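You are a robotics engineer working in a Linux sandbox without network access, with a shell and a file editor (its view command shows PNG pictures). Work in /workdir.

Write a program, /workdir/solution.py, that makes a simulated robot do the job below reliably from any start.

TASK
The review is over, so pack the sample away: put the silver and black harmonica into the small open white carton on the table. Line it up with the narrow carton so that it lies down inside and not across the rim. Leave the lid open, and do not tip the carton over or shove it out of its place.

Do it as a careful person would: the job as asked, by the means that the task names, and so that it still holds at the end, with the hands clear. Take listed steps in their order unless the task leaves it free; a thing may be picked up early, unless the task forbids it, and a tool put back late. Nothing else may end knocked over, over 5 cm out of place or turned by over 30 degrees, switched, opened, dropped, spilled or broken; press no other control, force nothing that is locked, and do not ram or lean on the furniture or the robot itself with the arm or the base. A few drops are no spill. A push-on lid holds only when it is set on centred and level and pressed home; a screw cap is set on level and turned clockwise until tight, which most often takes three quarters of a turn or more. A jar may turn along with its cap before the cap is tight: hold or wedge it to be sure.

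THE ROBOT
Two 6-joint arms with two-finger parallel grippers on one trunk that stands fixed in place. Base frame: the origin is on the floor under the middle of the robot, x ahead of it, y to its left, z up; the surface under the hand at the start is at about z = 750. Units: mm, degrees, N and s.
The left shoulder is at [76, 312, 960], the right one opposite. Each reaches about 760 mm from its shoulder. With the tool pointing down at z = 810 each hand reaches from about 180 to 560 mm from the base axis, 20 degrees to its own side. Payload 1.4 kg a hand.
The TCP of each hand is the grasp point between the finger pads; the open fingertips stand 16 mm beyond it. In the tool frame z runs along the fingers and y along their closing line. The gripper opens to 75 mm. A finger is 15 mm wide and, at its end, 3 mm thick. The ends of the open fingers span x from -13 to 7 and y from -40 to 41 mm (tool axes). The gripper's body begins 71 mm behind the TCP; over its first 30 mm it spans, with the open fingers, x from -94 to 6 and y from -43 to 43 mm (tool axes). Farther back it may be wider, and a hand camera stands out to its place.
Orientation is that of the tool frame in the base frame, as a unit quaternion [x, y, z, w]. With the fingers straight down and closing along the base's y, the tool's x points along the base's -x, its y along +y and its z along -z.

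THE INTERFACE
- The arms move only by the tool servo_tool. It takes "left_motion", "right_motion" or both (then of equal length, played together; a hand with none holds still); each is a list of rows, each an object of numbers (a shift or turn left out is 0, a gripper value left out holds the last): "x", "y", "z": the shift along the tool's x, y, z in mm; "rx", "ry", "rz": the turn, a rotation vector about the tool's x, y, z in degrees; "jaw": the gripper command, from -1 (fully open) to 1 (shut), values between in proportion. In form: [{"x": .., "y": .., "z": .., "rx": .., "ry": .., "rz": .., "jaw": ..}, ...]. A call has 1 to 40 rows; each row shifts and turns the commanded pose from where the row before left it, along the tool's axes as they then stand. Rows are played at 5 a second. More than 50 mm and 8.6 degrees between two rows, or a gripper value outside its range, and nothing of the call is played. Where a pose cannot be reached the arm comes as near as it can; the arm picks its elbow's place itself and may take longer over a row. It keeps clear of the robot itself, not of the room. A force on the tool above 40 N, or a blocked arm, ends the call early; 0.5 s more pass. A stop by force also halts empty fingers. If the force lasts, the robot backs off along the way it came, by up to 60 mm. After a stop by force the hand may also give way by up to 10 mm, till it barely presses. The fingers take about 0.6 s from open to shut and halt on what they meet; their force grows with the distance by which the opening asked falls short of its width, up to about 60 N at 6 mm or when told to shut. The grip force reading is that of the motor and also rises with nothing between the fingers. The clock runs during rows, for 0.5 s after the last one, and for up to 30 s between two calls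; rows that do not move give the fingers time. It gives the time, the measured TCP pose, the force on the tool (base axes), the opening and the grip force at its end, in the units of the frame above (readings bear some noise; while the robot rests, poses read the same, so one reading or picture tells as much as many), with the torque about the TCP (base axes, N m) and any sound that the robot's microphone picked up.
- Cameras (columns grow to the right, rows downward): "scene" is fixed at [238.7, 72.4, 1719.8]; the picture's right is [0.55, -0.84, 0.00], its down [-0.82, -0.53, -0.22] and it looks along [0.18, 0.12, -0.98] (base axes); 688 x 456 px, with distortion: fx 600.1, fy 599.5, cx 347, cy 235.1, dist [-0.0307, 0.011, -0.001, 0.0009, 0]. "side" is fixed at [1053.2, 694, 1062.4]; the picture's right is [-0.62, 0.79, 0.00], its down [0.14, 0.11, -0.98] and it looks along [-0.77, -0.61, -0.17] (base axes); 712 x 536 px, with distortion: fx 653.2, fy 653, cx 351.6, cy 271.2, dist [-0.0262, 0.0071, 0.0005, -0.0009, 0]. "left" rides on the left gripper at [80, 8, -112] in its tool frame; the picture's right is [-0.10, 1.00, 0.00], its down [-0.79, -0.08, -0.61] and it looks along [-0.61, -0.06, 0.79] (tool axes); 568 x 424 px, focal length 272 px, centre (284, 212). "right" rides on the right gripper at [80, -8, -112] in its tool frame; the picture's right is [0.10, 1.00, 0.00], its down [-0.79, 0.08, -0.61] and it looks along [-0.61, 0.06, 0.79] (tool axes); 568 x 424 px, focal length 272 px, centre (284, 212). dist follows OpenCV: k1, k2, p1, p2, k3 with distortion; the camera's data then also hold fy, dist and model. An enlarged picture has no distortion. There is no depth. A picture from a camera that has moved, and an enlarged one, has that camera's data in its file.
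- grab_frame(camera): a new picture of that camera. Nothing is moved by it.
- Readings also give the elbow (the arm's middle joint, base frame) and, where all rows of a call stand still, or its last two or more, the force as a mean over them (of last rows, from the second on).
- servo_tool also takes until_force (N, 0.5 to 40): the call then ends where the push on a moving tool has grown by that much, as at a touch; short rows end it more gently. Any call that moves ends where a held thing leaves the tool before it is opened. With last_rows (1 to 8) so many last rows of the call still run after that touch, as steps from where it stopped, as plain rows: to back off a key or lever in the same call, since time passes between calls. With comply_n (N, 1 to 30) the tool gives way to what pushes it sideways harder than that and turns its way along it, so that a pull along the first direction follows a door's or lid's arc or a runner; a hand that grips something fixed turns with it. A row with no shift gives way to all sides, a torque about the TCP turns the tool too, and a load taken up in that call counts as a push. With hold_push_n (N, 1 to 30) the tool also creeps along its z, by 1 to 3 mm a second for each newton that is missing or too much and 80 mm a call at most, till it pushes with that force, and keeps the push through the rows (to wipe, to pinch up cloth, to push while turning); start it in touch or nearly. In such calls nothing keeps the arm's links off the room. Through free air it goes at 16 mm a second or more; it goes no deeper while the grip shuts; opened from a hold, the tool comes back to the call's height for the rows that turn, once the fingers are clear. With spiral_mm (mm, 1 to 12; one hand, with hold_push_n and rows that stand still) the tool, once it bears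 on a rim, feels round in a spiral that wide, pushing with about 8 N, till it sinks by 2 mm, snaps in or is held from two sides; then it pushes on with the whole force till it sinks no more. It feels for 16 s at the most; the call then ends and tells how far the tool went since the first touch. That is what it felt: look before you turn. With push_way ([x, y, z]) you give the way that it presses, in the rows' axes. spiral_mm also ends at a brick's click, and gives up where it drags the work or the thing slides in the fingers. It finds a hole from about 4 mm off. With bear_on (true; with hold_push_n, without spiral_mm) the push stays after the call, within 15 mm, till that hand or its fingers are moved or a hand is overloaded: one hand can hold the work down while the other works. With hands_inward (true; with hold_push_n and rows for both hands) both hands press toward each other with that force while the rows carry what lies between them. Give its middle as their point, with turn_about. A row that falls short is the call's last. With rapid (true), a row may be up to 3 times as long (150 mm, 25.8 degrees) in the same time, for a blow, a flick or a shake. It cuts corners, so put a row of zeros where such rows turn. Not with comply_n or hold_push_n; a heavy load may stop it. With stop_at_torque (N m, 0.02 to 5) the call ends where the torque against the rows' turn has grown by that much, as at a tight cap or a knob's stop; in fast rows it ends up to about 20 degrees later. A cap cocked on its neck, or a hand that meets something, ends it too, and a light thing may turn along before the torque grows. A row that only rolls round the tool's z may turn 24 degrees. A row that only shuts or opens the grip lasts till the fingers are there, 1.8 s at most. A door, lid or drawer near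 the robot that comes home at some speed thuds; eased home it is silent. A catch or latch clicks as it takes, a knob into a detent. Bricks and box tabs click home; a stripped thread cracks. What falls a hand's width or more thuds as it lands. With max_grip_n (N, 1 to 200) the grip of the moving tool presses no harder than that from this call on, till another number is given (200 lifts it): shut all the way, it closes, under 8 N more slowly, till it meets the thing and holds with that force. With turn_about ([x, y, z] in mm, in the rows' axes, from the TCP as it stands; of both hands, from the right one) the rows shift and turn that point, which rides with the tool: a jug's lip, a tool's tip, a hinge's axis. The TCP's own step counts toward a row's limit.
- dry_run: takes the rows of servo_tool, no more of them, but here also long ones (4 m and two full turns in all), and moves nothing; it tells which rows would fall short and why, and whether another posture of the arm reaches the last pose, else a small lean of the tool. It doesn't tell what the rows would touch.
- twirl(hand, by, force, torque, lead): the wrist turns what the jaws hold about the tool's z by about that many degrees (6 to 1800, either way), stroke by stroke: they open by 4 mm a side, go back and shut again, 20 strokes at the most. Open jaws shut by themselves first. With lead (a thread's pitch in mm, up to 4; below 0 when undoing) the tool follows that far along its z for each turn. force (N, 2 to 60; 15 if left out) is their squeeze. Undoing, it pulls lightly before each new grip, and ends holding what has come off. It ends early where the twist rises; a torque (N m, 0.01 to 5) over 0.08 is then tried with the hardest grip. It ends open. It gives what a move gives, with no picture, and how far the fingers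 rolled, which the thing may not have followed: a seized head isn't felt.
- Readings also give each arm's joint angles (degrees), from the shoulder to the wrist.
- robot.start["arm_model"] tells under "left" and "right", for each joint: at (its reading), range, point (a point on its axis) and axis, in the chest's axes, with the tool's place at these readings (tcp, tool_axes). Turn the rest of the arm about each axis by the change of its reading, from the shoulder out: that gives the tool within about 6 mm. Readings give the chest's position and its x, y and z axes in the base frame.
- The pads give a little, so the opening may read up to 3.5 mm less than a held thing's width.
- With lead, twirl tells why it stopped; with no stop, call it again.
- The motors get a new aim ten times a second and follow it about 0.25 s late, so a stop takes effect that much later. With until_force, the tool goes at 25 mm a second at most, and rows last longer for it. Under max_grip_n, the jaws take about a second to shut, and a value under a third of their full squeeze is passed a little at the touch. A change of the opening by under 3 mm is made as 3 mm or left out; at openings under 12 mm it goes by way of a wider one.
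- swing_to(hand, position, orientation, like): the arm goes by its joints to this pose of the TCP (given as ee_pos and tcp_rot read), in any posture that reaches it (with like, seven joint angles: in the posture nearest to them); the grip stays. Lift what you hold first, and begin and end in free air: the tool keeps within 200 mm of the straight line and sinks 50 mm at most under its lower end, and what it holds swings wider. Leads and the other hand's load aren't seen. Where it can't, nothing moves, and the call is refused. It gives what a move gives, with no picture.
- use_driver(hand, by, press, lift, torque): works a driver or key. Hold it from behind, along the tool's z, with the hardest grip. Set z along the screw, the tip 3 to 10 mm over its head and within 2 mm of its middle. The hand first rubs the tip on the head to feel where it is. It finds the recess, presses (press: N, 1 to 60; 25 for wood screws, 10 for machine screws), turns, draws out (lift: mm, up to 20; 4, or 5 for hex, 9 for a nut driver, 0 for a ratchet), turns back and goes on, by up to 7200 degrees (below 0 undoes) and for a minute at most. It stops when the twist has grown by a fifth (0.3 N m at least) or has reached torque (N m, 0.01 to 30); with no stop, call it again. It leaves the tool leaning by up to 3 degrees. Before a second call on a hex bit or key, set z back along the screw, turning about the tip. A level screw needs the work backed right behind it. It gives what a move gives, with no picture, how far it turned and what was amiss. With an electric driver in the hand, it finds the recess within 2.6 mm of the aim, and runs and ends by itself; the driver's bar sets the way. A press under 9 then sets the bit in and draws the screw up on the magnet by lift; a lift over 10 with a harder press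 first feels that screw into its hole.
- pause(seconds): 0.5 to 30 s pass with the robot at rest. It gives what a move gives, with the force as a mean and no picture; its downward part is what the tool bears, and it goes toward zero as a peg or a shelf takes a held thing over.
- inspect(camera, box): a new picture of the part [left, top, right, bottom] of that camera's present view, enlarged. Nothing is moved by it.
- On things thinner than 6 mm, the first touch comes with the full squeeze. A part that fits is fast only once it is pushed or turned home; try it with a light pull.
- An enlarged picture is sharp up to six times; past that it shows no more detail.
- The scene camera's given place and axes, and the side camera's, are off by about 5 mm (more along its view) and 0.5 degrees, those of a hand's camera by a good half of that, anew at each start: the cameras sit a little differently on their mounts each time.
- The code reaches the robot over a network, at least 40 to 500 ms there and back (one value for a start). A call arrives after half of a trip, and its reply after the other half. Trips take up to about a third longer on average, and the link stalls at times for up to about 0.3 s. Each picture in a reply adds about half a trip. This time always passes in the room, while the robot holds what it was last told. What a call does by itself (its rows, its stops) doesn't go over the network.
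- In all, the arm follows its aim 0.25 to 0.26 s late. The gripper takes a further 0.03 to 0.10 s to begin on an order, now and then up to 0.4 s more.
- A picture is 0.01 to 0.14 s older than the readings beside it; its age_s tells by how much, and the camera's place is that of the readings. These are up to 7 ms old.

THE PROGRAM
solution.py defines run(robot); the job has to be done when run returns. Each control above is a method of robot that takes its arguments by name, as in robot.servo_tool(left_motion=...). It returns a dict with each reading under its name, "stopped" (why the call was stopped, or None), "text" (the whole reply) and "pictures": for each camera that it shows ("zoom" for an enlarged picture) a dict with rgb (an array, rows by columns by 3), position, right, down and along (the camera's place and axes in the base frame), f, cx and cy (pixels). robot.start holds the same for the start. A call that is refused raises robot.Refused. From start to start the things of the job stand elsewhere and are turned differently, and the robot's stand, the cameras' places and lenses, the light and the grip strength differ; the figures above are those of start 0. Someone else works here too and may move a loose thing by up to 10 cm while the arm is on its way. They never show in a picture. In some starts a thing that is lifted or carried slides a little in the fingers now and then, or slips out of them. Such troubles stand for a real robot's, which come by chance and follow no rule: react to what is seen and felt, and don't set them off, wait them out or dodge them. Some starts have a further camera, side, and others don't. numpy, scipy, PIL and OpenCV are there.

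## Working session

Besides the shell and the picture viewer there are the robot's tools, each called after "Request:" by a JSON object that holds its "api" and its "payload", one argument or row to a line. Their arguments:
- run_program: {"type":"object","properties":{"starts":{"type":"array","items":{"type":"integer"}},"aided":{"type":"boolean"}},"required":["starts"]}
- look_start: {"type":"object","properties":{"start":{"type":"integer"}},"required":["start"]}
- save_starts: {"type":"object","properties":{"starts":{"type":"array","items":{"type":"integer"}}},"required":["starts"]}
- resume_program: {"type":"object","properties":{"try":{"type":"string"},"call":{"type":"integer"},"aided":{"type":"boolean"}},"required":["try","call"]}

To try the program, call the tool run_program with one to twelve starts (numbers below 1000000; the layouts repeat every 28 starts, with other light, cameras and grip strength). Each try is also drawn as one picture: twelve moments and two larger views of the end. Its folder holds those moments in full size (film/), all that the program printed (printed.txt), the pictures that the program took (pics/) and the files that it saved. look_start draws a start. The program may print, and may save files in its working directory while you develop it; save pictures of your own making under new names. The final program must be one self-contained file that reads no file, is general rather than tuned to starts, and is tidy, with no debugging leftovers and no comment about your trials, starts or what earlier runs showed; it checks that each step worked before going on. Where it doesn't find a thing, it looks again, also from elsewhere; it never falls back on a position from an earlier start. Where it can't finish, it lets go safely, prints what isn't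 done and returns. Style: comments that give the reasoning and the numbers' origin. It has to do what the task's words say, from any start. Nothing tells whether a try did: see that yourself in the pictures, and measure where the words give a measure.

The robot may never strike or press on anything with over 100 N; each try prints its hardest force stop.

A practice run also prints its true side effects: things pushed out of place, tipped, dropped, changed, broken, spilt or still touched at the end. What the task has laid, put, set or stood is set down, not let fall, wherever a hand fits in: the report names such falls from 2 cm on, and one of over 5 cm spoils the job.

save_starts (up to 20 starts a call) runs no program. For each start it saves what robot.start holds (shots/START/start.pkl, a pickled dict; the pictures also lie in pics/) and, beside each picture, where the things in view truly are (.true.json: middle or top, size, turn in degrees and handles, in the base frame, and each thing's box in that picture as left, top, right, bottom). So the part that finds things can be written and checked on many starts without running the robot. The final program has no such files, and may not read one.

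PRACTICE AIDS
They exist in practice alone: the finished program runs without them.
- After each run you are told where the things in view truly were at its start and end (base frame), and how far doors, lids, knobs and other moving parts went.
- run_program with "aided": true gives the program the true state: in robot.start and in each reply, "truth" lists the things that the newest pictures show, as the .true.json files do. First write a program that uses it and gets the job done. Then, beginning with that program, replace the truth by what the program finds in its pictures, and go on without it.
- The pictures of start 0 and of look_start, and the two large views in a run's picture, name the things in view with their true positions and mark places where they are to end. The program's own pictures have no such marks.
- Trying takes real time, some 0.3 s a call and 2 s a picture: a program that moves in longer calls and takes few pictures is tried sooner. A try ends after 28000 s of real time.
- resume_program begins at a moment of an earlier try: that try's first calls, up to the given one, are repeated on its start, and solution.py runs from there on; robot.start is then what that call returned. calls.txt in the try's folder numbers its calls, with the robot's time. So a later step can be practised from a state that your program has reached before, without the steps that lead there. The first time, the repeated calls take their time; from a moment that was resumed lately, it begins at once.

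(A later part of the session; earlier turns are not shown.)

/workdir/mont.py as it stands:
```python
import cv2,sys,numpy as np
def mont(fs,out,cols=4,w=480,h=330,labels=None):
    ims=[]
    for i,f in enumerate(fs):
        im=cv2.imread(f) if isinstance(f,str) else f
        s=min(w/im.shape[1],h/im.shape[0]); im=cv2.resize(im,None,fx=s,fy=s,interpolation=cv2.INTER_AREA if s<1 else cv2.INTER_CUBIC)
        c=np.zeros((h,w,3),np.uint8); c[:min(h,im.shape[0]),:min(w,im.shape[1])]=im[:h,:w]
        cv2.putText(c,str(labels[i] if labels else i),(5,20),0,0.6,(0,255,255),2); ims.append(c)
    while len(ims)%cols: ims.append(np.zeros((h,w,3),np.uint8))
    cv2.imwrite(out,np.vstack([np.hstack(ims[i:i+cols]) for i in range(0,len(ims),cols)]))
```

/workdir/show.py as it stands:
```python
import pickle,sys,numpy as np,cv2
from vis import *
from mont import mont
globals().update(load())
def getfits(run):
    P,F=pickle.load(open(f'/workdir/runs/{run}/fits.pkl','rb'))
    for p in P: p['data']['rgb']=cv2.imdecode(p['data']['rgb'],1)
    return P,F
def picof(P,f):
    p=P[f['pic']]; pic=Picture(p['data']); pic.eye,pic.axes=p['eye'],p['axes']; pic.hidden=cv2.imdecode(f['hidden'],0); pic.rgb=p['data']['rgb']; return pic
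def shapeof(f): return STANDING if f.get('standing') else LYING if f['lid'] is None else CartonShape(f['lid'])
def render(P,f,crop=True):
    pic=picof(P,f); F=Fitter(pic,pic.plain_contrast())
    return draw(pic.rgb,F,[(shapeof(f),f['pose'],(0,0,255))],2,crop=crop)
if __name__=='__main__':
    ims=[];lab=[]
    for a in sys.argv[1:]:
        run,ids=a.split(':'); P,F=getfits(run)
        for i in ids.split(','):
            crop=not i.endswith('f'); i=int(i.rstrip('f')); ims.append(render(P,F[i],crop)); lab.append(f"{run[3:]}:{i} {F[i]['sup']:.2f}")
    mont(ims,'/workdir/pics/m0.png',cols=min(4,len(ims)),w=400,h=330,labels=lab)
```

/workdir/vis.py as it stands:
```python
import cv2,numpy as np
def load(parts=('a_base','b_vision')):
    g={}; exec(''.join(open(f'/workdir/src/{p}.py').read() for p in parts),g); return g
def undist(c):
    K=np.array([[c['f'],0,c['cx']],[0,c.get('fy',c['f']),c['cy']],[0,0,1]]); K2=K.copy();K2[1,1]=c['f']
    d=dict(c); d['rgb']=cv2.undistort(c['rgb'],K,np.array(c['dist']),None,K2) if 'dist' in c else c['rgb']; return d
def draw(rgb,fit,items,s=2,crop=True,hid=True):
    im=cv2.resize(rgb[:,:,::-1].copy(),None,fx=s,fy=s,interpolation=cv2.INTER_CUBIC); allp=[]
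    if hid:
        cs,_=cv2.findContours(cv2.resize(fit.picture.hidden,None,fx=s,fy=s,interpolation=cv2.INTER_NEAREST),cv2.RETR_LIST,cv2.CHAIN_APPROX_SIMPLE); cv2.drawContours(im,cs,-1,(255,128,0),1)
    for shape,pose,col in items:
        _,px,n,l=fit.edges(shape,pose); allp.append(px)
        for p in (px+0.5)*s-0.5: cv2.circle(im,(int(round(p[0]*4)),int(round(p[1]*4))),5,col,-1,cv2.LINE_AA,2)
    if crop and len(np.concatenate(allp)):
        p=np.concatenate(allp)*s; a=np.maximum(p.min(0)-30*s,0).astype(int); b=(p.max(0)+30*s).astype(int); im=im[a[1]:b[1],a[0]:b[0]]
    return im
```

Request:
{"api": "run_program", "payload": {
  "starts": [309,310,311,312,313,319,320,321,323,324,326,330]
}}

```text
start 309: the program ran to its end; ended at 60 s after 35 calls; force stops 0; side effects: none; picture: runs/028_start309/film.png
truly, at the start (base frame, mm): harmonica middle [650.0, 130.0, 761.0], turned -90.0 degrees; carton middle [600.0, -53.0, 765.0], turned -26.0 degrees; small carton lid middle [580.0, -93.0, 797.0], turned to 140.0 degrees (shut 0.0, open 150.0); scale power button middle [544.0, -304.0, 768.0], slid to -0.0 (shut 0.0, open 2.0); tare button middle [544.0, -396.0, 768.0], slid to -0.0 (shut 0.0, open 2.0); digital scale middle [600.0, -350.0, 760.0], turned -90.0 degrees
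truly, at the end (base frame, mm): harmonica middle [591.0, -52.0, 763.0], turned -26.0 degrees; carton middle [599.0, -55.0, 765.0], turned -25.0 degrees; scale power button middle [544.0, -304.0, 768.0], slid to -0.0 (shut 0.0, open 2.0); tare button middle [544.0, -396.0, 768.0], slid to -0.0 (shut 0.0, open 2.0); video light middle [221.0, 779.0, 879.0], turned -90.0 degrees; calliper slider middle [533.0, -494.0, 757.0], slid to 12.0 (shut 0.0, open 145.0); digital scale middle [600.0, -350.0, 760.0], turned -90.0 degrees; digital calliper middle [524.0, -551.0, 754.0], turned -90.0 degrees; small carton lid middle [580.0, -95.0, 797.0], turned to 140.1 degrees (shut 0.0, open 150.0)
truly, parts that move: small carton lid turns from 0 (shut) to 150 (open) degrees: 140 at the start, 140 to 140.1 on the way, 140.1 at the end; scale power button slides from 0 (shut) to 2 (open) mm: -0 at the start, -0 to -0 on the way, -0 at the end; tare button slides from 0 (shut) to 2 (open) mm: -0 at the start, -0 to -0 on the way, -0 at the end; calliper slider slides from 0 (shut) to 145 (open) mm: 12 at the start, 12 to 12 on the way, 12 at the end; turntable button slides from 0 (shut) to 2 (open) mm: -0 at the start, -0 to -0 on the way, -0 at the end
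The harmonica lies in the carton.

start 310: the program ran to its end; ended at 59 s after 39 calls; force stops 0; side effects: none; picture: runs/028_start310/film.png
truly, at the start (base frame, mm): harmonica middle [600.0, 130.0, 761.0], turned -90.0 degrees; carton middle [550.0, -53.0, 765.0], turned -26.0 degrees; video light middle [171.0, 779.0, 879.0], turned -90.0 degrees; battery pack middle [114.0, 709.0, 1001.0], turned -90.0 degrees; small carton lid middle [530.0, -93.0, 797.0], turned to 140.0 degrees (shut 0.0, open 150.0); video light switch middle [114.0, 763.0, 985.0], turned to -8.0 degrees (shut 8.0, open -8.0); scale power button middle [494.0, -304.0, 768.0], slid to -0.0 (shut 0.0, open 2.0); tare button middle [494.0, -396.0, 768.0], slid to -0.0 (shut 0.0, open 2.0); digital scale middle [550.0, -350.0, 760.0], turned -90.0 degrees; pocket clip middle [673.0, -98.0, 752.0], turned -94.0 degrees; zip bag middle [680.0, -103.0, 754.0], its own corners [[665.0, -69.0, 752.0], [657.0, -131.0, 754.0], [697.0, -135.0, 755.0], [703.0, -73.0, 755.0]], 100% lying open
truly, at the end (base frame, mm): harmonica middle [553.0, -54.0, 763.0], turned -26.0 degrees; carton middle [551.0, -53.0, 765.0], turned -26.0 degrees; scale power button middle [494.0, -304.0, 768.0], slid to -0.0 (shut 0.0, open 2.0); tare button middle [494.0, -396.0, 768.0], slid to -0.0 (shut 0.0, open 2.0); calliper slider middle [483.0, -494.0, 757.0], slid to 12.0 (shut 0.0, open 145.0); digital scale middle [550.0, -350.0, 760.0], turned -90.0 degrees; video light middle [171.0, 779.0, 879.0], turned -90.0 degrees; digital calliper middle [474.0, -551.0, 754.0], turned -90.0 degrees; small carton lid middle [532.0, -93.0, 797.0], turned to 140.3 degrees (shut 0.0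, open 150.0); battery pack middle [114.0, 709.0, 1001.0], turned -90.0 degrees
truly, parts that move: small carton lid turns from 0 (shut) to 150 (open) degrees: 140 at the start, 140 to 140.3 on the way, 140.3 at the end; video light switch turns from 8 (shut) to -8 (open) degrees: -8 at the start, -8 to -8 on the way, -8 at the end; scale power button slides from 0 (shut) to 2 (open) mm: -0 at the start, -0 to -0 on the way, -0 at the end; tare button slides from 0 (shut) to 2 (open) mm: -0 at the start, -0 to -0 on the way, -0 at the end; calliper slider slides from 0 (shut) to 145 (open) mm: 12 at the start, 12 to 12 on the way, 12 at the end; turntable button slides from 0 (shut) to 2 (open) mm: -0 at the start, -0 to -0 on the way, -0 at the end
The harmonica lies in the carton.

start 311: the program ran to its end; ended at 67 s after 35 calls; force stops 0; side effects: none; picture: runs/028_start311/film.png
truly, at the start (base frame, mm): harmonica middle [600.0, 80.0, 761.0], turned -90.0 degrees; carton middle [550.0, -103.0, 765.0], turned -26.0 degrees; video light middle [171.0, 729.0, 879.0], turned -90.0 degrees; battery pack middle [114.0, 659.0, 1001.0], turned -90.0 degrees; small carton lid middle [530.0, -143.0, 797.0], turned to 140.0 degrees (shut 0.0, open 150.0); video light switch middle [114.0, 713.0, 985.0], turned to -8.0 degrees (shut 8.0, open -8.0); scale power button middle [494.0, -354.0, 768.0], slid to -0.0 (shut 0.0, open 2.0); tare button middle [494.0, -446.0, 768.0], slid to -0.0 (shut 0.0, open 2.0); digital scale middle [550.0, -400.0, 760.0], turned -90.0 degrees; pocket clip middle [673.0, -148.0, 752.0], turned -94.0 degrees; zip bag middle [680.0, -153.0, 754.0], its own corners [[665.0, -119.0, 752.0], [657.0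, -181.0, 754.0], [697.0, -185.0, 755.0], [703.0, -123.0, 755.0]], 100% lying open; clip screw middle [689.0, -134.0, 752.0], turned -62.0 degrees; clip screw middle [690.0, -142.0, 752.0], turned 13.0 degrees
truly, at the end (base frame, mm): harmonica middle [552.0, -105.0, 763.0], turned -25.0 degrees; carton middle [550.0, -104.0, 765.0], turned -26.0 degrees; scale power button middle [494.0, -354.0, 768.0], slid to -0.0 (shut 0.0, open 2.0); video light middle [171.0, 729.0, 879.0], turned -90.0 degrees; tare button middle [494.0, -446.0, 768.0], slid to -0.0 (shut 0.0, open 2.0); battery pack middle [114.0, 659.0, 1001.0], turned -90.0 degrees; small carton lid middle [530.0, -144.0, 797.0], turned to 140.2 degrees (shut 0.0, open 150.0); digital scale middle [550.0, -400.0, 760.0], turned -90.0 degrees; calliper slider middle [483.0, -544.0, 757.0], slid to 12.0 (shut 0.0, open 145.0); video light switch middle [114.0, 713.0, 985.0], turned to -8.0 degrees (shut 8.0, open -8.0); digital calliper middle [474.0, -601.0, 754.0], turned -90.0 degrees
truly, parts that move: small carton lid turns from 0 (shut) to 150 (open) degrees: 140 at the start, 140 to 140.2 on the way, 140.2 at the end; video light switch turns from 8 (shut) to -8 (open) degrees: -8 at the start, -8 to -8 on the way, -8 at the end; scale power button slides from 0 (shut) to 2 (open) mm: -0 at the start, -0 to -0 on the way, -0 at the end; tare button slides from 0 (shut) to 2 (open) mm: -0 at the start, -0 to -0 on the way, -0 at the end; calliper slider slides from 0 (shut) to 145 (open) mm: 12 at the start, 12 to 12 on the way, 12 at the end; turntable button slides from 0 (shut) to 2 (open) mm: -0 at the start, -0 to -0 on the way, -0 at the end
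The harmonica lies in the carton.

start 312: the program ran to its end; ended at 58 s after 37 calls; force stops 0; side effects: none; picture: runs/028_start312/film.png
truly, at the start (base frame, mm): harmonica middle [650.0, 130.0, 761.0], turned -90.0 degrees; carton middle [600.0, -53.0, 765.0], turned -26.0 degrees; video light middle [221.0, 779.0, 879.0], turned -90.0 degrees; small carton lid middle [580.0, -93.0, 797.0], turned to 140.0 degrees (shut 0.0, open 150.0); scale power button middle [544.0, -304.0, 768.0], slid to -0.0 (shut 0.0, open 2.0)
truly, at the end (base frame, mm): harmonica middle [596.0, -51.0, 763.0], turned -27.0 degrees; carton middle [600.0, -54.0, 765.0], turned -26.0 degrees; scale power button middle [544.0, -304.0, 768.0], slid to -0.0 (shut 0.0, open 2.0); tare button middle [544.0, -396.0, 768.0], slid to -0.0 (shut 0.0, open 2.0); video light middle [221.0, 779.0, 879.0], turned -90.0 degrees; calliper slider middle [533.0, -494.0, 757.0], slid to 12.0 (shut 0.0, open 145.0); digital scale middle [600.0, -350.0, 760.0], turned -90.0 degrees; digital calliper middle [524.0, -551.0, 754.0], turned -90.0 degrees; small carton lid middle [581.0, -94.0, 797.0], turned to 140.1 degrees (shut 0.0, open 150.0)
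truly, parts that move: small carton lid turns from 0 (shut) to 150 (open) degrees: 140 at the start, 140 to 140.1 on the way, 140.1 at the end; scale power button slides from 0 (shut) to 2 (open) mm: -0 at the start, -0 to -0 on the way, -0 at the end; tare button slides from 0 (shut) to 2 (open) mm: -0 at the start, -0 to -0 on the way, -0 at the end; calliper slider slides from 0 (shut) to 145 (open) mm: 12 at the start, 12 to 12 on the way, 12 at the end; turntable button slides from 0 (shut) to 2 (open) mm: -0 at the start, -0 to -0 on the way, -0 at the end
The harmonica lies in the carton.

start 313: the program ran to its end; ended at 52 s after 36 calls; force stops 0; side effects: none; picture: runs/028_start313/film.png
truly, at the start (base frame, mm): harmonica middle [600.0, 80.0, 761.0], turned -90.0 degrees; carton middle [550.0, -103.0, 765.0], turned -26.0 degrees; small carton lid middle [530.0, -143.0, 797.0], turned to 140.0 degrees (shut 0.0, open 150.0); scale power button middle [494.0, -354.0, 768.0], slid to -0.0 (shut 0.0, open 2.0); tare button middle [494.0, -446.0, 768.0], slid to -0.0 (shut 0.0, open 2.0); digital scale middle [550.0, -400.0, 760.0], turned -90.0 degrees
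truly, at the end (base frame, mm): harmonica middle [544.0, -100.0, 763.0], turned -25.0 degrees; carton middle [550.0, -104.0, 765.0], turned -26.0 degrees; scale power button middle [494.0, -354.0, 768.0], slid to -0.0 (shut 0.0, open 2.0); video light middle [171.0, 729.0, 879.0], turned -90.0 degrees; tare button middle [494.0, -446.0, 768.0], slid to -0.0 (shut 0.0, open 2.0); small carton lid middle [531.0, -144.0, 797.0], turned to 140.0 degrees (shut 0.0, open 150.0); digital scale middle [550.0, -400.0, 760.0], turned -90.0 degrees; calliper slider middle [483.0, -544.0, 757.0], slid to 12.0 (shut 0.0, open 145.0); digital calliper middle [474.0, -601.0, 754.0], turned -90.0 degrees
truly, parts that move: small carton lid turns from 0 (shut) to 150 (open) degrees: 140 at the start, 140 to 140 on the way, 140 at the end; scale power button slides from 0 (shut) to 2 (open) mm: -0 at the start, -0 to -0 on the way, -0 at the end; tare button slides from 0 (shut) to 2 (open) mm: -0 at the start, -0 to -0 on the way, -0 at the end; calliper slider slides from 0 (shut) to 145 (open) mm: 12 at the start, 12 to 12 on the way, 12 at the end; turntable button slides from 0 (shut) to 2 (open) mm: -0 at the start, -0 to -0 on the way, -0 at the end
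The harmonica lies in the carton.

start 319: the program ran to its end; ended at 51 s after 32 calls; force stops 0; side effects: none; picture: runs/028_start319/film.png
truly, at the start (base frame, mm): harmonica middle [600.0, 30.0, 761.0], turned -90.0 degrees; carton middle [550.0, -153.0, 765.0], turned -26.0 degrees; small carton lid middle [530.0, -193.0, 797.0], turned to 140.0 degrees (shut 0.0, open 150.0); scale power button middle [494.0, -404.0, 768.0], slid to -0.0 (shut 0.0, open 2.0); tare button middle [494.0, -496.0, 768.0], slid to -0.0 (shut 0.0, open 2.0); digital scale middle [550.0, -450.0, 760.0], turned -90.0 degrees; pocket clip middle [673.0, -198.0, 752.0], turned -94.0 degrees; zip bag middle [680.0, -203.0, 754.0], its own corners [[665.0, -169.0, 752.0], [657.0, -231.0, 754.0], [697.0, -235.0, 755.0], [703.0, -173.0, 755.0]], 100% lying open; clip screw middle [689.0, -184.0, 752.0], turned -62.0 degrees
truly, at the end (base frame, mm): harmonica middle [550.0, -154.0, 763.0], turned -27.0 degrees; carton middle [549.0, -154.0, 765.0], turned -25.0 degrees; video light middle [171.0, 679.0, 879.0], turned -90.0 degrees; battery pack middle [114.0, 609.0, 1001.0], turned -90.0 degrees; scale power button middle [494.0, -404.0, 768.0], slid to -0.0 (shut 0.0, open 2.0); small carton lid middle [531.0, -194.0, 797.0], turned to 140.2 degrees (shut 0.0, open 150.0); video light switch middle [114.0, 663.0, 985.0], turned to -8.0 degrees (shut 8.0, open -8.0); tare button middle [494.0, -496.0, 768.0], slid to -0.0 (shut 0.0, open 2.0); digital scale middle [550.0, -450.0, 760.0], turned -90.0 degrees; calliper slider middle [483.0, -594.0, 757.0], slid to 12.0 (shut 0.0, open 145.0)
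truly, parts that move: small carton lid turns from 0 (shut) to 150 (open) degrees: 140 at the start, 140 to 140.2 on the way, 140.2 at the end; scale power button slides from 0 (shut) to 2 (open) mm: -0 at the start, -0 to -0 on the way, -0 at the end; tare button slides from 0 (shut) to 2 (open) mm: -0 at the start, -0 to -0 on the way, -0 at the end; video light switch turns from 8 (shut) to -8 (open) degrees: -8 at the start, -8 to -8 on the way, -8 at the end; calliper slider slides from 0 (shut) to 145 (open) mm: 12 at the start, 12 to 12 on the way, 12 at the end; turntable button slides from 0 (shut) to 2 (open) mm: -0 at the start, -0 to -0 on the way, -0 at the end
The harmonica lies in the carton.

start 320: the program ran to its end; ended at 61 s after 40 calls; force stops 0; side effects: none; picture: runs/028_start320/film.png
truly, at the start (base frame, mm): harmonica middle [600.0, 180.0, 761.0], turned -90.0 degrees; carton middle [550.0, -3.0, 765.0], turned -26.0 degrees; small carton lid middle [530.0, -43.0, 797.0], turned to 140.0 degrees (shut 0.0, open 150.0); scale power button middle [494.0, -254.0, 768.0], slid to -0.0 (shut 0.0, open 2.0); tare button middle [494.0, -346.0, 768.0], slid to -0.0 (shut 0.0, open 2.0); digital scale middle [550.0, -300.0, 760.0], turned -90.0 degrees; pocket clip middle [673.0, -48.0, 752.0], turned -94.0 degrees; zip bag middle [680.0, -53.0, 754.0], its own corners [[665.0, -19.0, 752.0], [657.0, -81.0, 754.0], [697.0, -85.0, 755.0], [703.0, -23.0, 755.0]], 100% lying open; calliper slider middle [483.0, -444.0, 757.0], slid to 12.0 (shut 0.0, open 145.0); table cloth middle [721.0, 150.0, 750.0], its own corners [[449.0, 444.0, 751.0], [439.0, -164.0, 751.0], [992.0, -157.0, 751.0], [995.0, 457.0, 751.0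]], 100% lying open
truly, at the end (base frame, mm): harmonica middle [554.0, 3.0, 763.0], turned -26.0 degrees; carton middle [553.0, 2.0, 765.0], turned -26.0 degrees; tare button middle [494.0, -346.0, 768.0], slid to -0.0 (shut 0.0, open 2.0); scale power button middle [494.0, -254.0, 768.0], slid to -0.0 (shut 0.0, open 2.0); calliper slider middle [483.0, -444.0, 757.0], slid to 12.0 (shut 0.0, open 145.0); digital calliper middle [474.0, -501.0, 754.0], turned -90.0 degrees; digital scale middle [550.0, -300.0, 760.0], turned -90.0 degrees; video light middle [171.0, 829.0, 879.0], turned -90.0 degrees; small carton lid middle [533.0, -38.0, 797.0], turned to 140.3 degrees (shut 0.0, open 150.0)
truly, parts that move: small carton lid turns from 0 (shut) to 150 (open) degrees: 140 at the start, 140 to 140.3 on the way, 140.3 at the end; scale power button slides from 0 (shut) to 2 (open) mm: -0 at the start, -0 to -0 on the way, -0 at the end; tare button slides from 0 (shut) to 2 (open) mm: -0 at the start, -0 to -0 on the way, -0 at the end; calliper slider slides from 0 (shut) to 145 (open) mm: 12 at the start, 12 to 12 on the way, 12 at the end; turntable button slides from 0 (shut) to 2 (open) mm: -0 at the start, -0 to -0 on the way, -0 at the end
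The harmonica lies in the carton.

start 321: the program ran to its end; ended at 77 s after 41 calls; force stops 0; side effects: none; picture: runs/028_start321/film.png
truly, at the start (base frame, mm): harmonica middle [600.0, 30.0, 761.0], turned -90.0 degrees; carton middle [550.0, -153.0, 765.0], turned -26.0 degrees; video light middle [171.0, 679.0, 879.0], turned -90.0 degrees; battery pack middle [114.0, 609.0, 1001.0], turned -90.0 degrees; small carton lid middle [530.0, -193.0, 797.0], turned to 140.0 degrees (shut 0.0, open 150.0); scale power button middle [494.0, -404.0, 768.0], slid to -0.0 (shut 0.0, open 2.0); digital scale middle [550.0, -450.0, 760.0], turned -90.0 degrees; pocket clip middle [673.0, -198.0, 752.0], turned -94.0 degrees; tare button middle [494.0, -496.0, 768.0], slid to -0.0 (shut 0.0, open 2.0); zip bag middle [680.0, -203.0, 754.0], its own corners [[665.0, -169.0, 752.0], [657.0, -231.0, 754.0], [697.0, -235.0, 755.0], [703.0, -173.0, 755.0]], 100% lying open
truly, at the end (base frame, mm): harmonica middle [553.0, -148.0, 763.0], turned 154.0 degrees; carton middle [554.0, -149.0, 765.0], turned -25.0 degrees; video light middle [171.0, 679.0, 879.0], turned -90.0 degrees; battery pack middle [114.0, 609.0, 1001.0], turned -90.0 degrees; scale power button middle [494.0, -404.0, 768.0], slid to -0.0 (shut 0.0, open 2.0); small carton lid middle [535.0, -189.0, 797.0], turned to 140.2 degrees (shut 0.0, open 150.0); tare button middle [494.0, -496.0, 768.0], slid to -0.0 (shut 0.0, open 2.0); digital scale middle [550.0, -450.0, 760.0], turned -90.0 degrees; calliper slider middle [483.0, -594.0, 757.0], slid to 12.0 (shut 0.0, open 145.0)
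truly, parts that move: small carton lid turns from 0 (shut) to 150 (open) degrees: 140 at the start, 140 to 140.2 on the way, 140.2 at the end; scale power button slides from 0 (shut) to 2 (open) mm: -0 at the start, -0 to -0 on the way, -0 at the end; tare button slides from 0 (shut) to 2 (open) mm: -0 at the start, -0 to -0 on the way, -0 at the end; calliper slider slides from 0 (shut) to 145 (open) mm: 12 at the start, 12 to 12 on the way, 12 at the end
The harmonica lies in the carton.

start 323: the program ran to its end; ended at 161 s after 90 calls; force stops 0; side effects: none; picture: runs/028_start323/film.png
truly, at the start (base frame, mm): harmonica middle [650.0, 130.0, 761.0], turned -90.0 degrees; carton middle [600.0, -53.0, 765.0], turned -26.0 degrees; small carton lid middle [580.0, -93.0, 797.0], turned to 140.0 degrees (shut 0.0, open 150.0); scale power button middle [544.0, -304.0, 768.0], slid to -0.0 (shut 0.0, open 2.0); tare button middle [544.0, -396.0, 768.0], slid to -0.0 (shut 0.0, open 2.0); digital scale middle [600.0, -350.0, 760.0], turned -90.0 degrees
truly, at the end (base frame, mm): harmonica middle [592.0, -55.0, 763.0], turned -26.0 degrees; carton middle [600.0, -58.0, 765.0], turned -25.0 degrees; scale power button middle [544.0, -304.0, 768.0], slid to -0.0 (shut 0.0, open 2.0); tare button middle [544.0, -396.0, 768.0], slid to -0.0 (shut 0.0, open 2.0); video light middle [221.0, 779.0, 879.0], turned -90.0 degrees; calliper slider middle [533.0, -494.0, 757.0], slid to 12.0 (shut 0.0, open 145.0); digital scale middle [600.0, -350.0, 760.0], turned -90.0 degrees; digital calliper middle [524.0, -551.0, 754.0], turned -90.0 degrees; small carton lid middle [580.0, -98.0, 798.0], turned to 140.2 degrees (shut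 0.0, open 150.0)
truly, parts that move: small carton lid turns from 0 (shut) to 150 (open) degrees: 140 at the start, 140 to 140.2 on the way, 140.2 at the end; scale power button slides from 0 (shut) to 2 (open) mm: -0 at the start, -0 to -0 on the way, -0 at the end; tare button slides from 0 (shut) to 2 (open) mm: -0 at the start, -0 to -0 on the way, -0 at the end; calliper slider slides from 0 (shut) to 145 (open) mm: 12 at the start, 12 to 12 on the way, 12 at the end; turntable button slides from 0 (shut) to 2 (open) mm: -0 at the start, -0 to -0 on the way, -0 at the end
Setback: the left arm was stopped: stopped in row 14 (left hand): the held thing left the tool; the commanded pose is now the measured one.
Setback: the left arm was stopped: stopped in row 5 (left hand): the held thing left the tool; the commanded pose is now the measured one.
Setback: the left arm was stopped: stopped in row 6 (left hand): the held thing left the tool; the commanded pose is now the measured one.
The harmonica lies in the carton.

start 324: the program ran to its end; ended at 64 s after 35 calls; force stops 0; side effects: none; picture: runs/028_start324/film.png
truly, at the start (base frame, mm): harmonica middle [650.0, 180.0, 761.0], turned -90.0 degrees; carton middle [600.0, -3.0, 765.0], turned -26.0 degrees; small carton lid middle [580.0, -43.0, 797.0], turned to 140.0 degrees (shut 0.0, open 150.0); scale power button middle [544.0, -254.0, 768.0], slid to -0.0 (shut 0.0, open 2.0)
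truly, at the end (base frame, mm): harmonica middle [599.0, 0.0, 763.0], turned -26.0 degrees; carton middle [601.0, -2.0, 765.0], turned -26.0 degrees; tare button middle [544.0, -346.0, 768.0], slid to -0.0 (shut 0.0, open 2.0); scale power button middle [544.0, -254.0, 768.0], slid to -0.0 (shut 0.0, open 2.0); calliper slider middle [533.0, -444.0, 757.0], slid to 12.0 (shut 0.0, open 145.0); digital calliper middle [524.0, -501.0, 754.0], turned -90.0 degrees; digital scale middle [600.0, -300.0, 760.0], turned -90.0 degrees; video light middle [221.0, 829.0, 879.0], turned -90.0 degrees; battery pack middle [164.0, 759.0, 1001.0], turned -90.0 degrees
truly, parts that move: small carton lid turns from 0 (shut) to 150 (open) degrees: 140 at the start, 140 to 140.2 on the way, 140.2 at the end; scale power button slides from 0 (shut) to 2 (open) mm: -0 at the start, -0 to -0 on the way, -0 at the end; tare button slides from 0 (shut) to 2 (open) mm: -0 at the start, -0 to -0 on the way, -0 at the end; calliper slider slides from 0 (shut) to 145 (open) mm: 12 at the start, 12 to 12 on the way, 12 at the end; turntable button slides from 0 (shut) to 2 (open) mm: -0 at the start, -0 to -0 on the way, -0 at the end
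The harmonica lies in the carton.

start 326: the program ran to its end; ended at 52 s after 36 calls; force stops 0; side effects: none; picture: runs/028_start326/film.png
truly, at the start (base frame, mm): harmonica middle [600.0, 30.0, 761.0], turned -90.0 degrees; carton middle [550.0, -153.0, 765.0], turned -26.0 degrees; small carton lid middle [530.0, -193.0, 797.0], turned to 140.0 degrees (shut 0.0, open 150.0); scale power button middle [494.0, -404.0, 768.0], slid to -0.0 (shut 0.0, open 2.0)
truly, at the end (base frame, mm): harmonica middle [548.0, -153.0, 763.0], turned -25.0 degrees; carton middle [550.0, -154.0, 765.0], turned -26.0 degrees; video light middle [171.0, 679.0, 879.0], turned -90.0 degrees; scale power button middle [494.0, -404.0, 768.0], slid to -0.0 (shut 0.0, open 2.0); small carton lid middle [531.0, -194.0, 797.0], turned to 140.2 degrees (shut 0.0, open 150.0); tare button middle [494.0, -496.0, 768.0], slid to -0.0 (shut 0.0, open 2.0); digital scale middle [550.0, -450.0, 760.0], turned -90.0 degrees; calliper slider middle [483.0, -594.0, 757.0], slid to 12.0 (shut 0.0, open 145.0)
truly, parts that move: small carton lid turns from 0 (shut) to 150 (open) degrees: 140 at the start, 140 to 140.2 on the way, 140.2 at the end; scale power button slides from 0 (shut) to 2 (open) mm: -0 at the start, -0 to -0 on the way, -0 at the end; tare button slides from 0 (shut) to 2 (open) mm: -0 at the start, -0 to -0 on the way, -0 at the end; calliper slider slides from 0 (shut) to 145 (open) mm: 12 at the start, 12 to 12 on the way, 12 at the end; turntable button slides from 0 (shut) to 2 (open) mm: -0 at the start, -0 to -0 on the way, -0 at the end
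The harmonica lies in the carton.

start 330: the program ran to its end; ended at 49 s after 32 calls; force stops 0; side effects: none; picture: runs/028_start330/film.png
truly, at the start (base frame, mm): harmonica middle [600.0, 30.0, 761.0], turned -90.0 degrees; carton middle [550.0, -153.0, 765.0], turned -26.0 degrees; small carton lid middle [530.0, -193.0, 797.0], turned to 140.0 degrees (shut 0.0, open 150.0); scale power button middle [494.0, -404.0, 768.0], slid to -0.0 (shut 0.0, open 2.0)
truly, at the end (base frame, mm): harmonica middle [554.0, -151.0, 763.0], turned 153.0 degrees; carton middle [552.0, -149.0, 765.0], turned -28.0 degrees; video light middle [171.0, 679.0, 879.0], turned -90.0 degrees; scale power button middle [494.0, -404.0, 768.0], slid to -0.0 (shut 0.0, open 2.0); small carton lid middle [531.0, -188.0, 797.0], turned to 140.1 degrees (shut 0.0, open 150.0); tare button middle [494.0, -496.0, 768.0], slid to -0.0 (shut 0.0, open 2.0); digital scale middle [550.0, -450.0, 760.0], turned -90.0 degrees; calliper slider middle [483.0, -594.0, 757.0], slid to 12.0 (shut 0.0, open 145.0)
truly, parts that move: small carton lid turns from 0 (shut) to 150 (open) degrees: 140 at the start, 140 to 140.1 on the way, 140.1 at the end; scale power button slides from 0 (shut) to 2 (open) mm: -0 at the start, -0 to -0 on the way, -0 at the end; tare button slides from 0 (shut) to 2 (open) mm: -0 at the start, -0 to -0 on the way, -0 at the end; calliper slider slides from 0 (shut) to 145 (open) mm: 12 at the start, 12 to 12 on the way, 12 at the end; turntable button slides from 0 (shut) to 2 (open) mm: -0 at the start, -0 to -0 on the way, -0 at the end
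The harmonica lies in the carton.
```

```bash
cd /workdir; python3 summ.py 028 | sed -E 's/LID1[0-9]+:\.[0-9]+ ?//g; s/=> The harmonica lies in th/OK/; s/!!STOP[^!]*!! !!SETBACK[^!]*!!/!!SLIP!!/g'
```

```text
309 SF.56 F.99 L9.0(p40 r21) H.75 L7.7(p40 r18) h.94 h.82 miss[0.4 -1.4 1.9] g0.0>28.1 l.69 l.74 c.92 c.91 c.90 c.91 miss[-0.7 -0.9 -1.6] g31.3>30.0 REL room 32.6 [-4.9 -1.7 14.6] g0.0>27.4 g31.1>31.4 REL room 37.0 [-1.4 -2.9 23.5] c.91 Sin.72 in.96 OK
310 SF.51 F.99 L2.3(p30 r9) R13.0(p45 r-27) H.98 L3.2(p35 r9) h.99 h.83 miss[3.5 -2.9 -2.7] g0.0>27.4 l.80 l.79 c.95 c.97 c.97 c.97 c.98 miss[-0.8 -1.2 -2.6] g31.1>29.6 REL room 32.3 [0.8 -0.2 19.3] g0.0>27.4 g31.1>31.4 REL room 35.5 [2.9 0.3 26.4] c.94 Sin.52 in.97 OK
311 SF.54 F.99 L4.5(p45 r6) R8.6(p40 r-21) H.83 L4.3(p45 r9) h.98 h.64 h.64 miss[1.7 0.3 0.2] g0.0>28.3 l.70 l.71 c.96 c.95 c.97 c.90 miss[0.5 -0.9 -0.3] g31.6>31.9 REL room 32.8 [1.3 -1.5 17.2] c.93 Sin.62 in.97 OK
312 SF.48 F.97 L8.8(p45 r18) H.81 L8.1(p40 r18) h.97 h.91 h.89 miss[-0.5 -0.1 1.4] g0.0>28.3 l.71 l.65 c.90 c.96 c.92 c.90 miss[2.5 -0.7 0.9] g31.1>31.3 REL room 33.5 [-0.8 -2.2 15.9] c.92 Sin.72 in.96 OK
313 SF.54 F.99 L4.8(p45 r9) R9.4(p45 r-21) H.87 L4.3(p45 r9) h.97 h.64 h.64 miss[-0.4 -1.9 -1.9] g0.0>27.7 l.68 l.63 c.87 c.90 c.88 c.87 miss[-0.4 -0.4 -2.2] g31.3>32.0 REL room 31.8 [-5. 0.1 19.3] c.87 Sin.68 in.95 OK
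319 SF.50 F.98 L5.6(p45 r9) R6.4(p30 r-21) H.83 L6.4(p45 r9) h.96 h.62 miss[-0.8 -0.5 -2.2] g0.0>27.4 l.65 l.63 c.87 c.83 c.85 c.79 miss[1.9 -3.1 1.6] g31.1>31.4 REL room 34.7 [3.5 -2.1 26.3] c.80 Sin.76 in.99 OK
320 SF.59 F.99 L1.6(p30 r9) H.95 L1.6(p30 r9) h.97 h.97 miss[-0.5 1.5 2.4] g0.0>27.5 l.74 l.54 c.92 c.96 c.90 c.95 c.94 c.95 miss[1.3 1.1 2.3] g31.1>31.4 REL room 33.6 [1.4 1.9 18.5] c.88 Sin.58 in.96 OK
321 SF.51 F.00 L7.0(p45 r12) R6.7(p35 r-21) H.78 R6.4(p35 r-21) h.93 h.93 h.94 h.93 miss[0.9 -0.3 2.6] g0.0>28.5 l.71 l.81 c.90 c.95 c.94 c.88 miss[-0.4 2.2 1.1] g31.1>31.1 REL room 33.1 [0. 2.6 12.4] c.86 Sin.62 in.99 OK
323 SF.53 F.99 L8.9(p40 r21) H.83 L8.9(p40 r21) h.97 h.81 miss[2.7 0.6 0.6] g0.0>29.6 l.69 !!SLIP!! SF.53 F.00 L3.3(p45 r0) R14.8(p40 r27) H.76 L3.0(p45 r0) h.91 h.42 miss[-0.2 1. -3.4] g0.0>27.4 !!SLIP!! SF.58 F.00 L3.3(p45 r0) R10.8(p45 r24) H.91 L3.0(p45 r0) h.97 h.42 miss[-1.4 -0.7 -3.4] g0.0>27.4 l.65 l.65 c.94 !!SLIP!! SF.52 F.98 L3.3(p45 r0) R11.5(p45 r9) H.93 L3.0(p45 r0) h.89 h.78 h.61 h.93 miss[-0.7 -1.1 -0.2] g0.0>27.6 l.65 l.71 c.94 c.87 c.86 c.91 miss[-0.6 -2.8 -1.2] g31.2>31.5 REL room 32.7 [-1.9 -4.8 19.6] c.86 Sin.85 in.98 OK
324 SF.48 F.99 L5.9(p35 r18) H.86 L8.1(p35 r21) h.90 h.93 miss[-2.7 2.5 2.2] g0.0>29.2 l.71 l.53 c.95 c.96 c.96 c.95 miss[-0.5 -0.6 -0.2] g32.8>31.3 REL room 34.9 [2.4 0.8 17.4] g0.0>27.4 g31.1>31.3 REL room 37.2 [2.6 2. 22.2] c.92 Sin.60 in.99 OK
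326 SF.47 F.00 L4.7(p45 r9) R5.5(p35 r-18) H.77 L5.2(p45 r9) h.94 h.66 h.75 miss[0.4 -0.4 -0.3] g0.0>27.4 l.70 l.71 c.87 c.88 c.85 c.86 miss[4. -2.1 5.7] g31.1>31.9 REL room 35.0 [1.5 -2.6 24.7] c.84 Sin.76 in.97 OK
330 SF.55 F.00 L7.8(p45 r12) R7.3(p35 r-24) H.84 R6.4(p45 r-15) h.99 h.92 miss[2.9 -0.3 0.1] g0.0>27.8 l.62 l.72 c.93 c.97 c.87 c.88 miss[3.3 0.1 2.9] g31.2>30.7 REL room 33.2 [3. 0.1 17.1] c.89 Sin.63 in.98 OK
```

View /workdir/runs/028_start323/film.png

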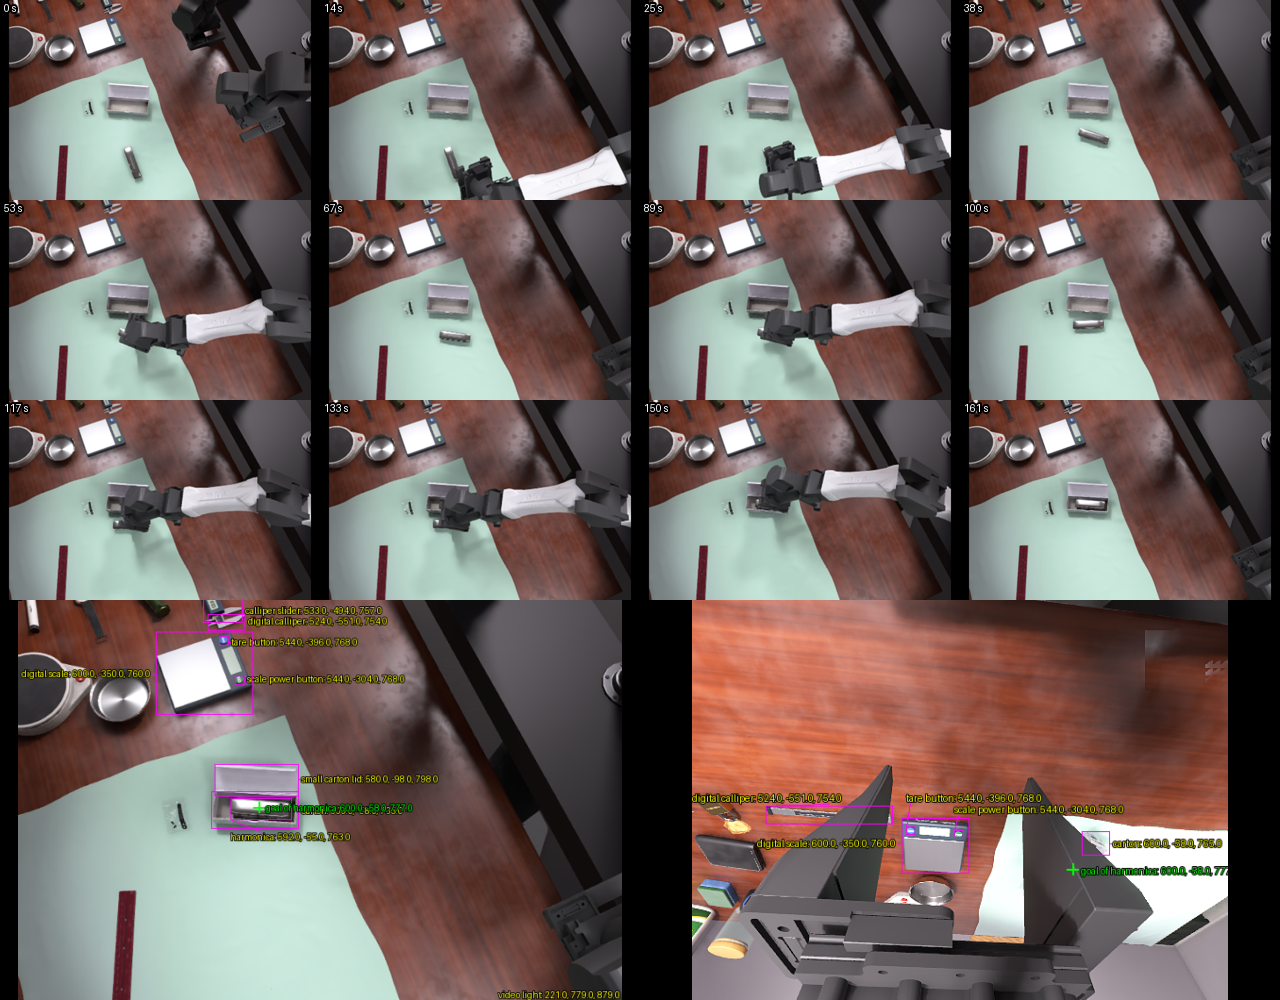

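```bash
cd /workdir; grep -E "STOP|set_gap|DESCEND|see_load|carry|take|find_harmonica H|seat" runs/028_start323/log.txt | sed -E 's/ rot \[[^]]*\]//; s/ short 0//; s/ skew.*//; s/ +/ /g; s/\[ /[/g' | cut -c1-190; grep -l "left the tool" runs/*/printed.txt | while read f; do echo $f $(grep -o "row [0-9]*" $f | tr '\n' ' '); done
```

```text
[5] fit5 find_harmonica H sup 0.99 at [656.6 129.4 758.2] yaw 90.8 d [1.9 0.9 -3.3 -0.1 -0. 0.8] 
DESCEND miss [2.7 0.6 0.6]
[13] set_gap 0.0 -> 29.6 f 34.5
[14] t27 take left to [650.8 130.3 820.3] miss [-3.4 0.8 -6.1] gap 29.3 F [0.1, -0.4, -2.0]
[15] fit9 see_load H sup 0.69 at [652.7 119.8 800.1] yaw -90.5 d [-1.2 -0.2 -0. -1.1 -0.2 0.4] 
seat [-5. 0. 15.2] tips [-6.1 0. -1.4] pitch 40 cock [0. -0.2 0.1 -11. -0. 0.4]
 STOP stopped in row 14 (left hand): the held thing left the tool; the commanded pose is now the measured one clock: 31.9
[16] t32 carry left to [609.4 18.9 825.9] miss [2.3 13.4 -5. ] gap 0.0 F [0.0, 0.8, -0.6]
[21] fit15 find_harmonica H sup 1.00 at [624.3 50.1 762.4] yaw 140.5 d [0.8 -2. 0.9 0. 0. 2.5] 
DESCEND miss [-0.2 1. -3.4]
[30] set_gap 0.0 -> 27.4 f 34.6
 STOP stopped in row 5 (left hand): the held thing left the tool; the commanded pose is now the measured one clock: 60.9
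[31] t61 take left to [609.9 54.3 813.2] miss [0.8 1.1 3.6] gap 11.8 F [0.9, -0.4, -2.3]
[36] fit24 find_harmonica H sup 1.00 at [620.4 52.1 763.6] yaw 150.9 d [0.1 -0.4 2.1 0.1 0. 0.9] 
DESCEND miss [-1.4 -0.7 -3.4]
[44] set_gap 0.0 -> 27.4 f 34.6
[45] t89 take left to [603.9 52.3 816.8] miss [0.5 -1.6 -0.4] gap 27.4 F [0.7, -0.7, -2.0]
[46] fit28 see_load H sup 0.65 at [616.8 43.7 807.8] yaw -29.9 d [-3.5 0.1 -0.7 0.8 -2.1 0. ] 
seat [-5. 0. 15.2] tips [-8.3 0. -7.1] pitch 42 cock [-0. 0.1 0. 0.9 0. 0. ]
[47] t91 carry left to [607.3 19.9 819.9] miss [-0.5 -0.2 -2.1] gap 27.4 F [-0.6, 0.4, -0.8]
[48] fit29 see_load H sup 0.65 at [618.1 14.1 808.8] yaw -26.1 d [-1.5 -0.1 -0. 0.3 0.2 0.1] 
seat [0. 0. 12.5] tips [-6.8 0. -7.1] pitch 42 cock [0. -0. 0. 1.2 0. 0.2]
 STOP stopped in row 6 (left hand): the held thing left the tool; the commanded pose is now the measured one clock: 94.7
[50] t95 carry left to [589.6 -55.6 827.4] miss [1. -0.3 6.2] gap 0.0 F [-0.1, 0.9, -0.6]
[55] fit36 find_harmonica H sup 0.98 at [627.3 5.7 764.6] yaw 159.9 d [0.8 -1.8 3.1 -0.1 0. -2.1] 
DESCEND miss [-0.7 -1.1 -0.2]
[71] set_gap 0.0 -> 27.6 f 34.5
[72] t135 take left to [607.3 6. 817. ] miss [-2. 1.5 2.4] gap 27.6 F [-0.3, 0.5, -2.2]
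[73] fit42 see_load H sup 0.65 at [622.2 0.4 808.3] yaw -20.4 d [1.4 -0.6 0.1 -0.1 0.1 0.3] 
seat [-5. 0. 12.5] tips [-12. 0. -5.5] pitch 45 cock [0. -0.6 0. -0.7 -0. 0.3]
[74] t137 carry left to [602.5 19.5 819.3] miss [-4.4 0.5 -4.2] gap 27.6 F [5.0, -3.6, -2.6]
[75] fit43 see_load H sup 0.71 at [614.6 11.1 803.9] yaw -25.0 d [0.4 -0.4 -0.1 -0.9 -0.5 0.2] 
seat [-5. 0. 12.5] tips [-12.5 0. -5.2] pitch 45 cock [0. -1. 0. -1.6 -0. 0.6]
[77] t141 carry left to [580.6 -50.1 829.7] miss [1.4 -2.1 6.2] gap 27.6 F [-6.4, 4.9, -1.0]
DESCEND miss [-0.6 -2.8 -1.2]
[84] set_gap 31.2 -> 31.5 f 0.0
runs/010_start3/printed.txt row 5
runs/011_start12/printed.txt row 6
runs/011_start16/printed.txt row 15
runs/011_start4/printed.txt row 17
runs/013_start100/printed.txt row 5
runs/016_start91/printed.txt row 5
runs/022_start201/printed.txt row 5
runs/022_start211/printed.txt row 5
runs/024_start119/printed.txt row 5
runs/025_start74/printed.txt row 5
runs/028_start323/printed.txt row 14 row 5 row 6
```

```bash
cd /workdir; grep -E "see_harmonica" runs/028_start323/log.txt | cut -c1-130; grep -E "see_harmonica" runs/028_start319/log.txt | cut -c1-130; python3 show.py 028_start323:17,18,26,27,39,40,41 028_start319:8
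```

```text
[9] fit7 see_harmonica H sup 0.97 at [653.2 119.2 763.6] yaw -90.5 d [ 0.3 -1.9  2.4  0.  -0.4 -1.1] 
[12] fit8 see_harmonica H sup 0.81 at [652.2 120.6 764.1] yaw -90.6 d [-1.3 -1.   0.6 -0.1  0.3 -0.1] 
[25] fit17 see_harmonica H sup 0.91 at [621.   42.5 765.6] yaw -40.2 d [-2.2 -1.1  0.7  0.2 -0.2  0.1] 
[29] fit18 see_harmonica H sup 0.42 at [621.5  43.4 765.5] yaw -40.3 d [-0.2  1.  -0.1  0.  -0.  -0.1] 
[40] fit26 see_harmonica H sup 0.97 at [617.8  44.8 765.7] yaw -29.6 d [-2.2 -0.6  0.3  0.1 -0.5 -0. ] 
[43] fit27 see_harmonica H sup 0.42 at [617.9  45.  767.1] yaw -29.5 d [0.  0.1 1.4 0.  0.3 0.1] 
[59] fit38 see_harmonica H sup 0.89 at [624.8  -1.9 766.9] yaw -20.8 d [-3.5  2.   2.4 -0.4 -0.2 -0.3] 
[62] fit39 see_harmonica H sup 0.78 at [625.1   1.  767.7] yaw -21.4 d [-0.7  2.8  0.9 -0.3  0.4 -0.6] 
[66] fit40 see_harmonica H sup 0.61 at [623.7  -1.2 767.8] yaw -20.6 d [-0.4 -2.5  0.1 -0.1 -0.1  0.8] 
[70] fit41 see_harmonica H sup 0.93 at [624.2   1.3 767.6] yaw -20.9 d [-0.5  2.4 -0.1  0.   0.3 -0.3] 
[9] fit7 see_harmonica H sup 0.96 at [599.3  22.6 763.4] yaw -89.1 d [ 6.1 -1.6  2.7  0.1  2.2 -0.1] 
[12] fit8 see_harmonica H sup 0.62 at [598.6  21.9 763.7] yaw -89.0 d [ 0.7 -0.7  0.3  0.1  0.   0.1] 
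```

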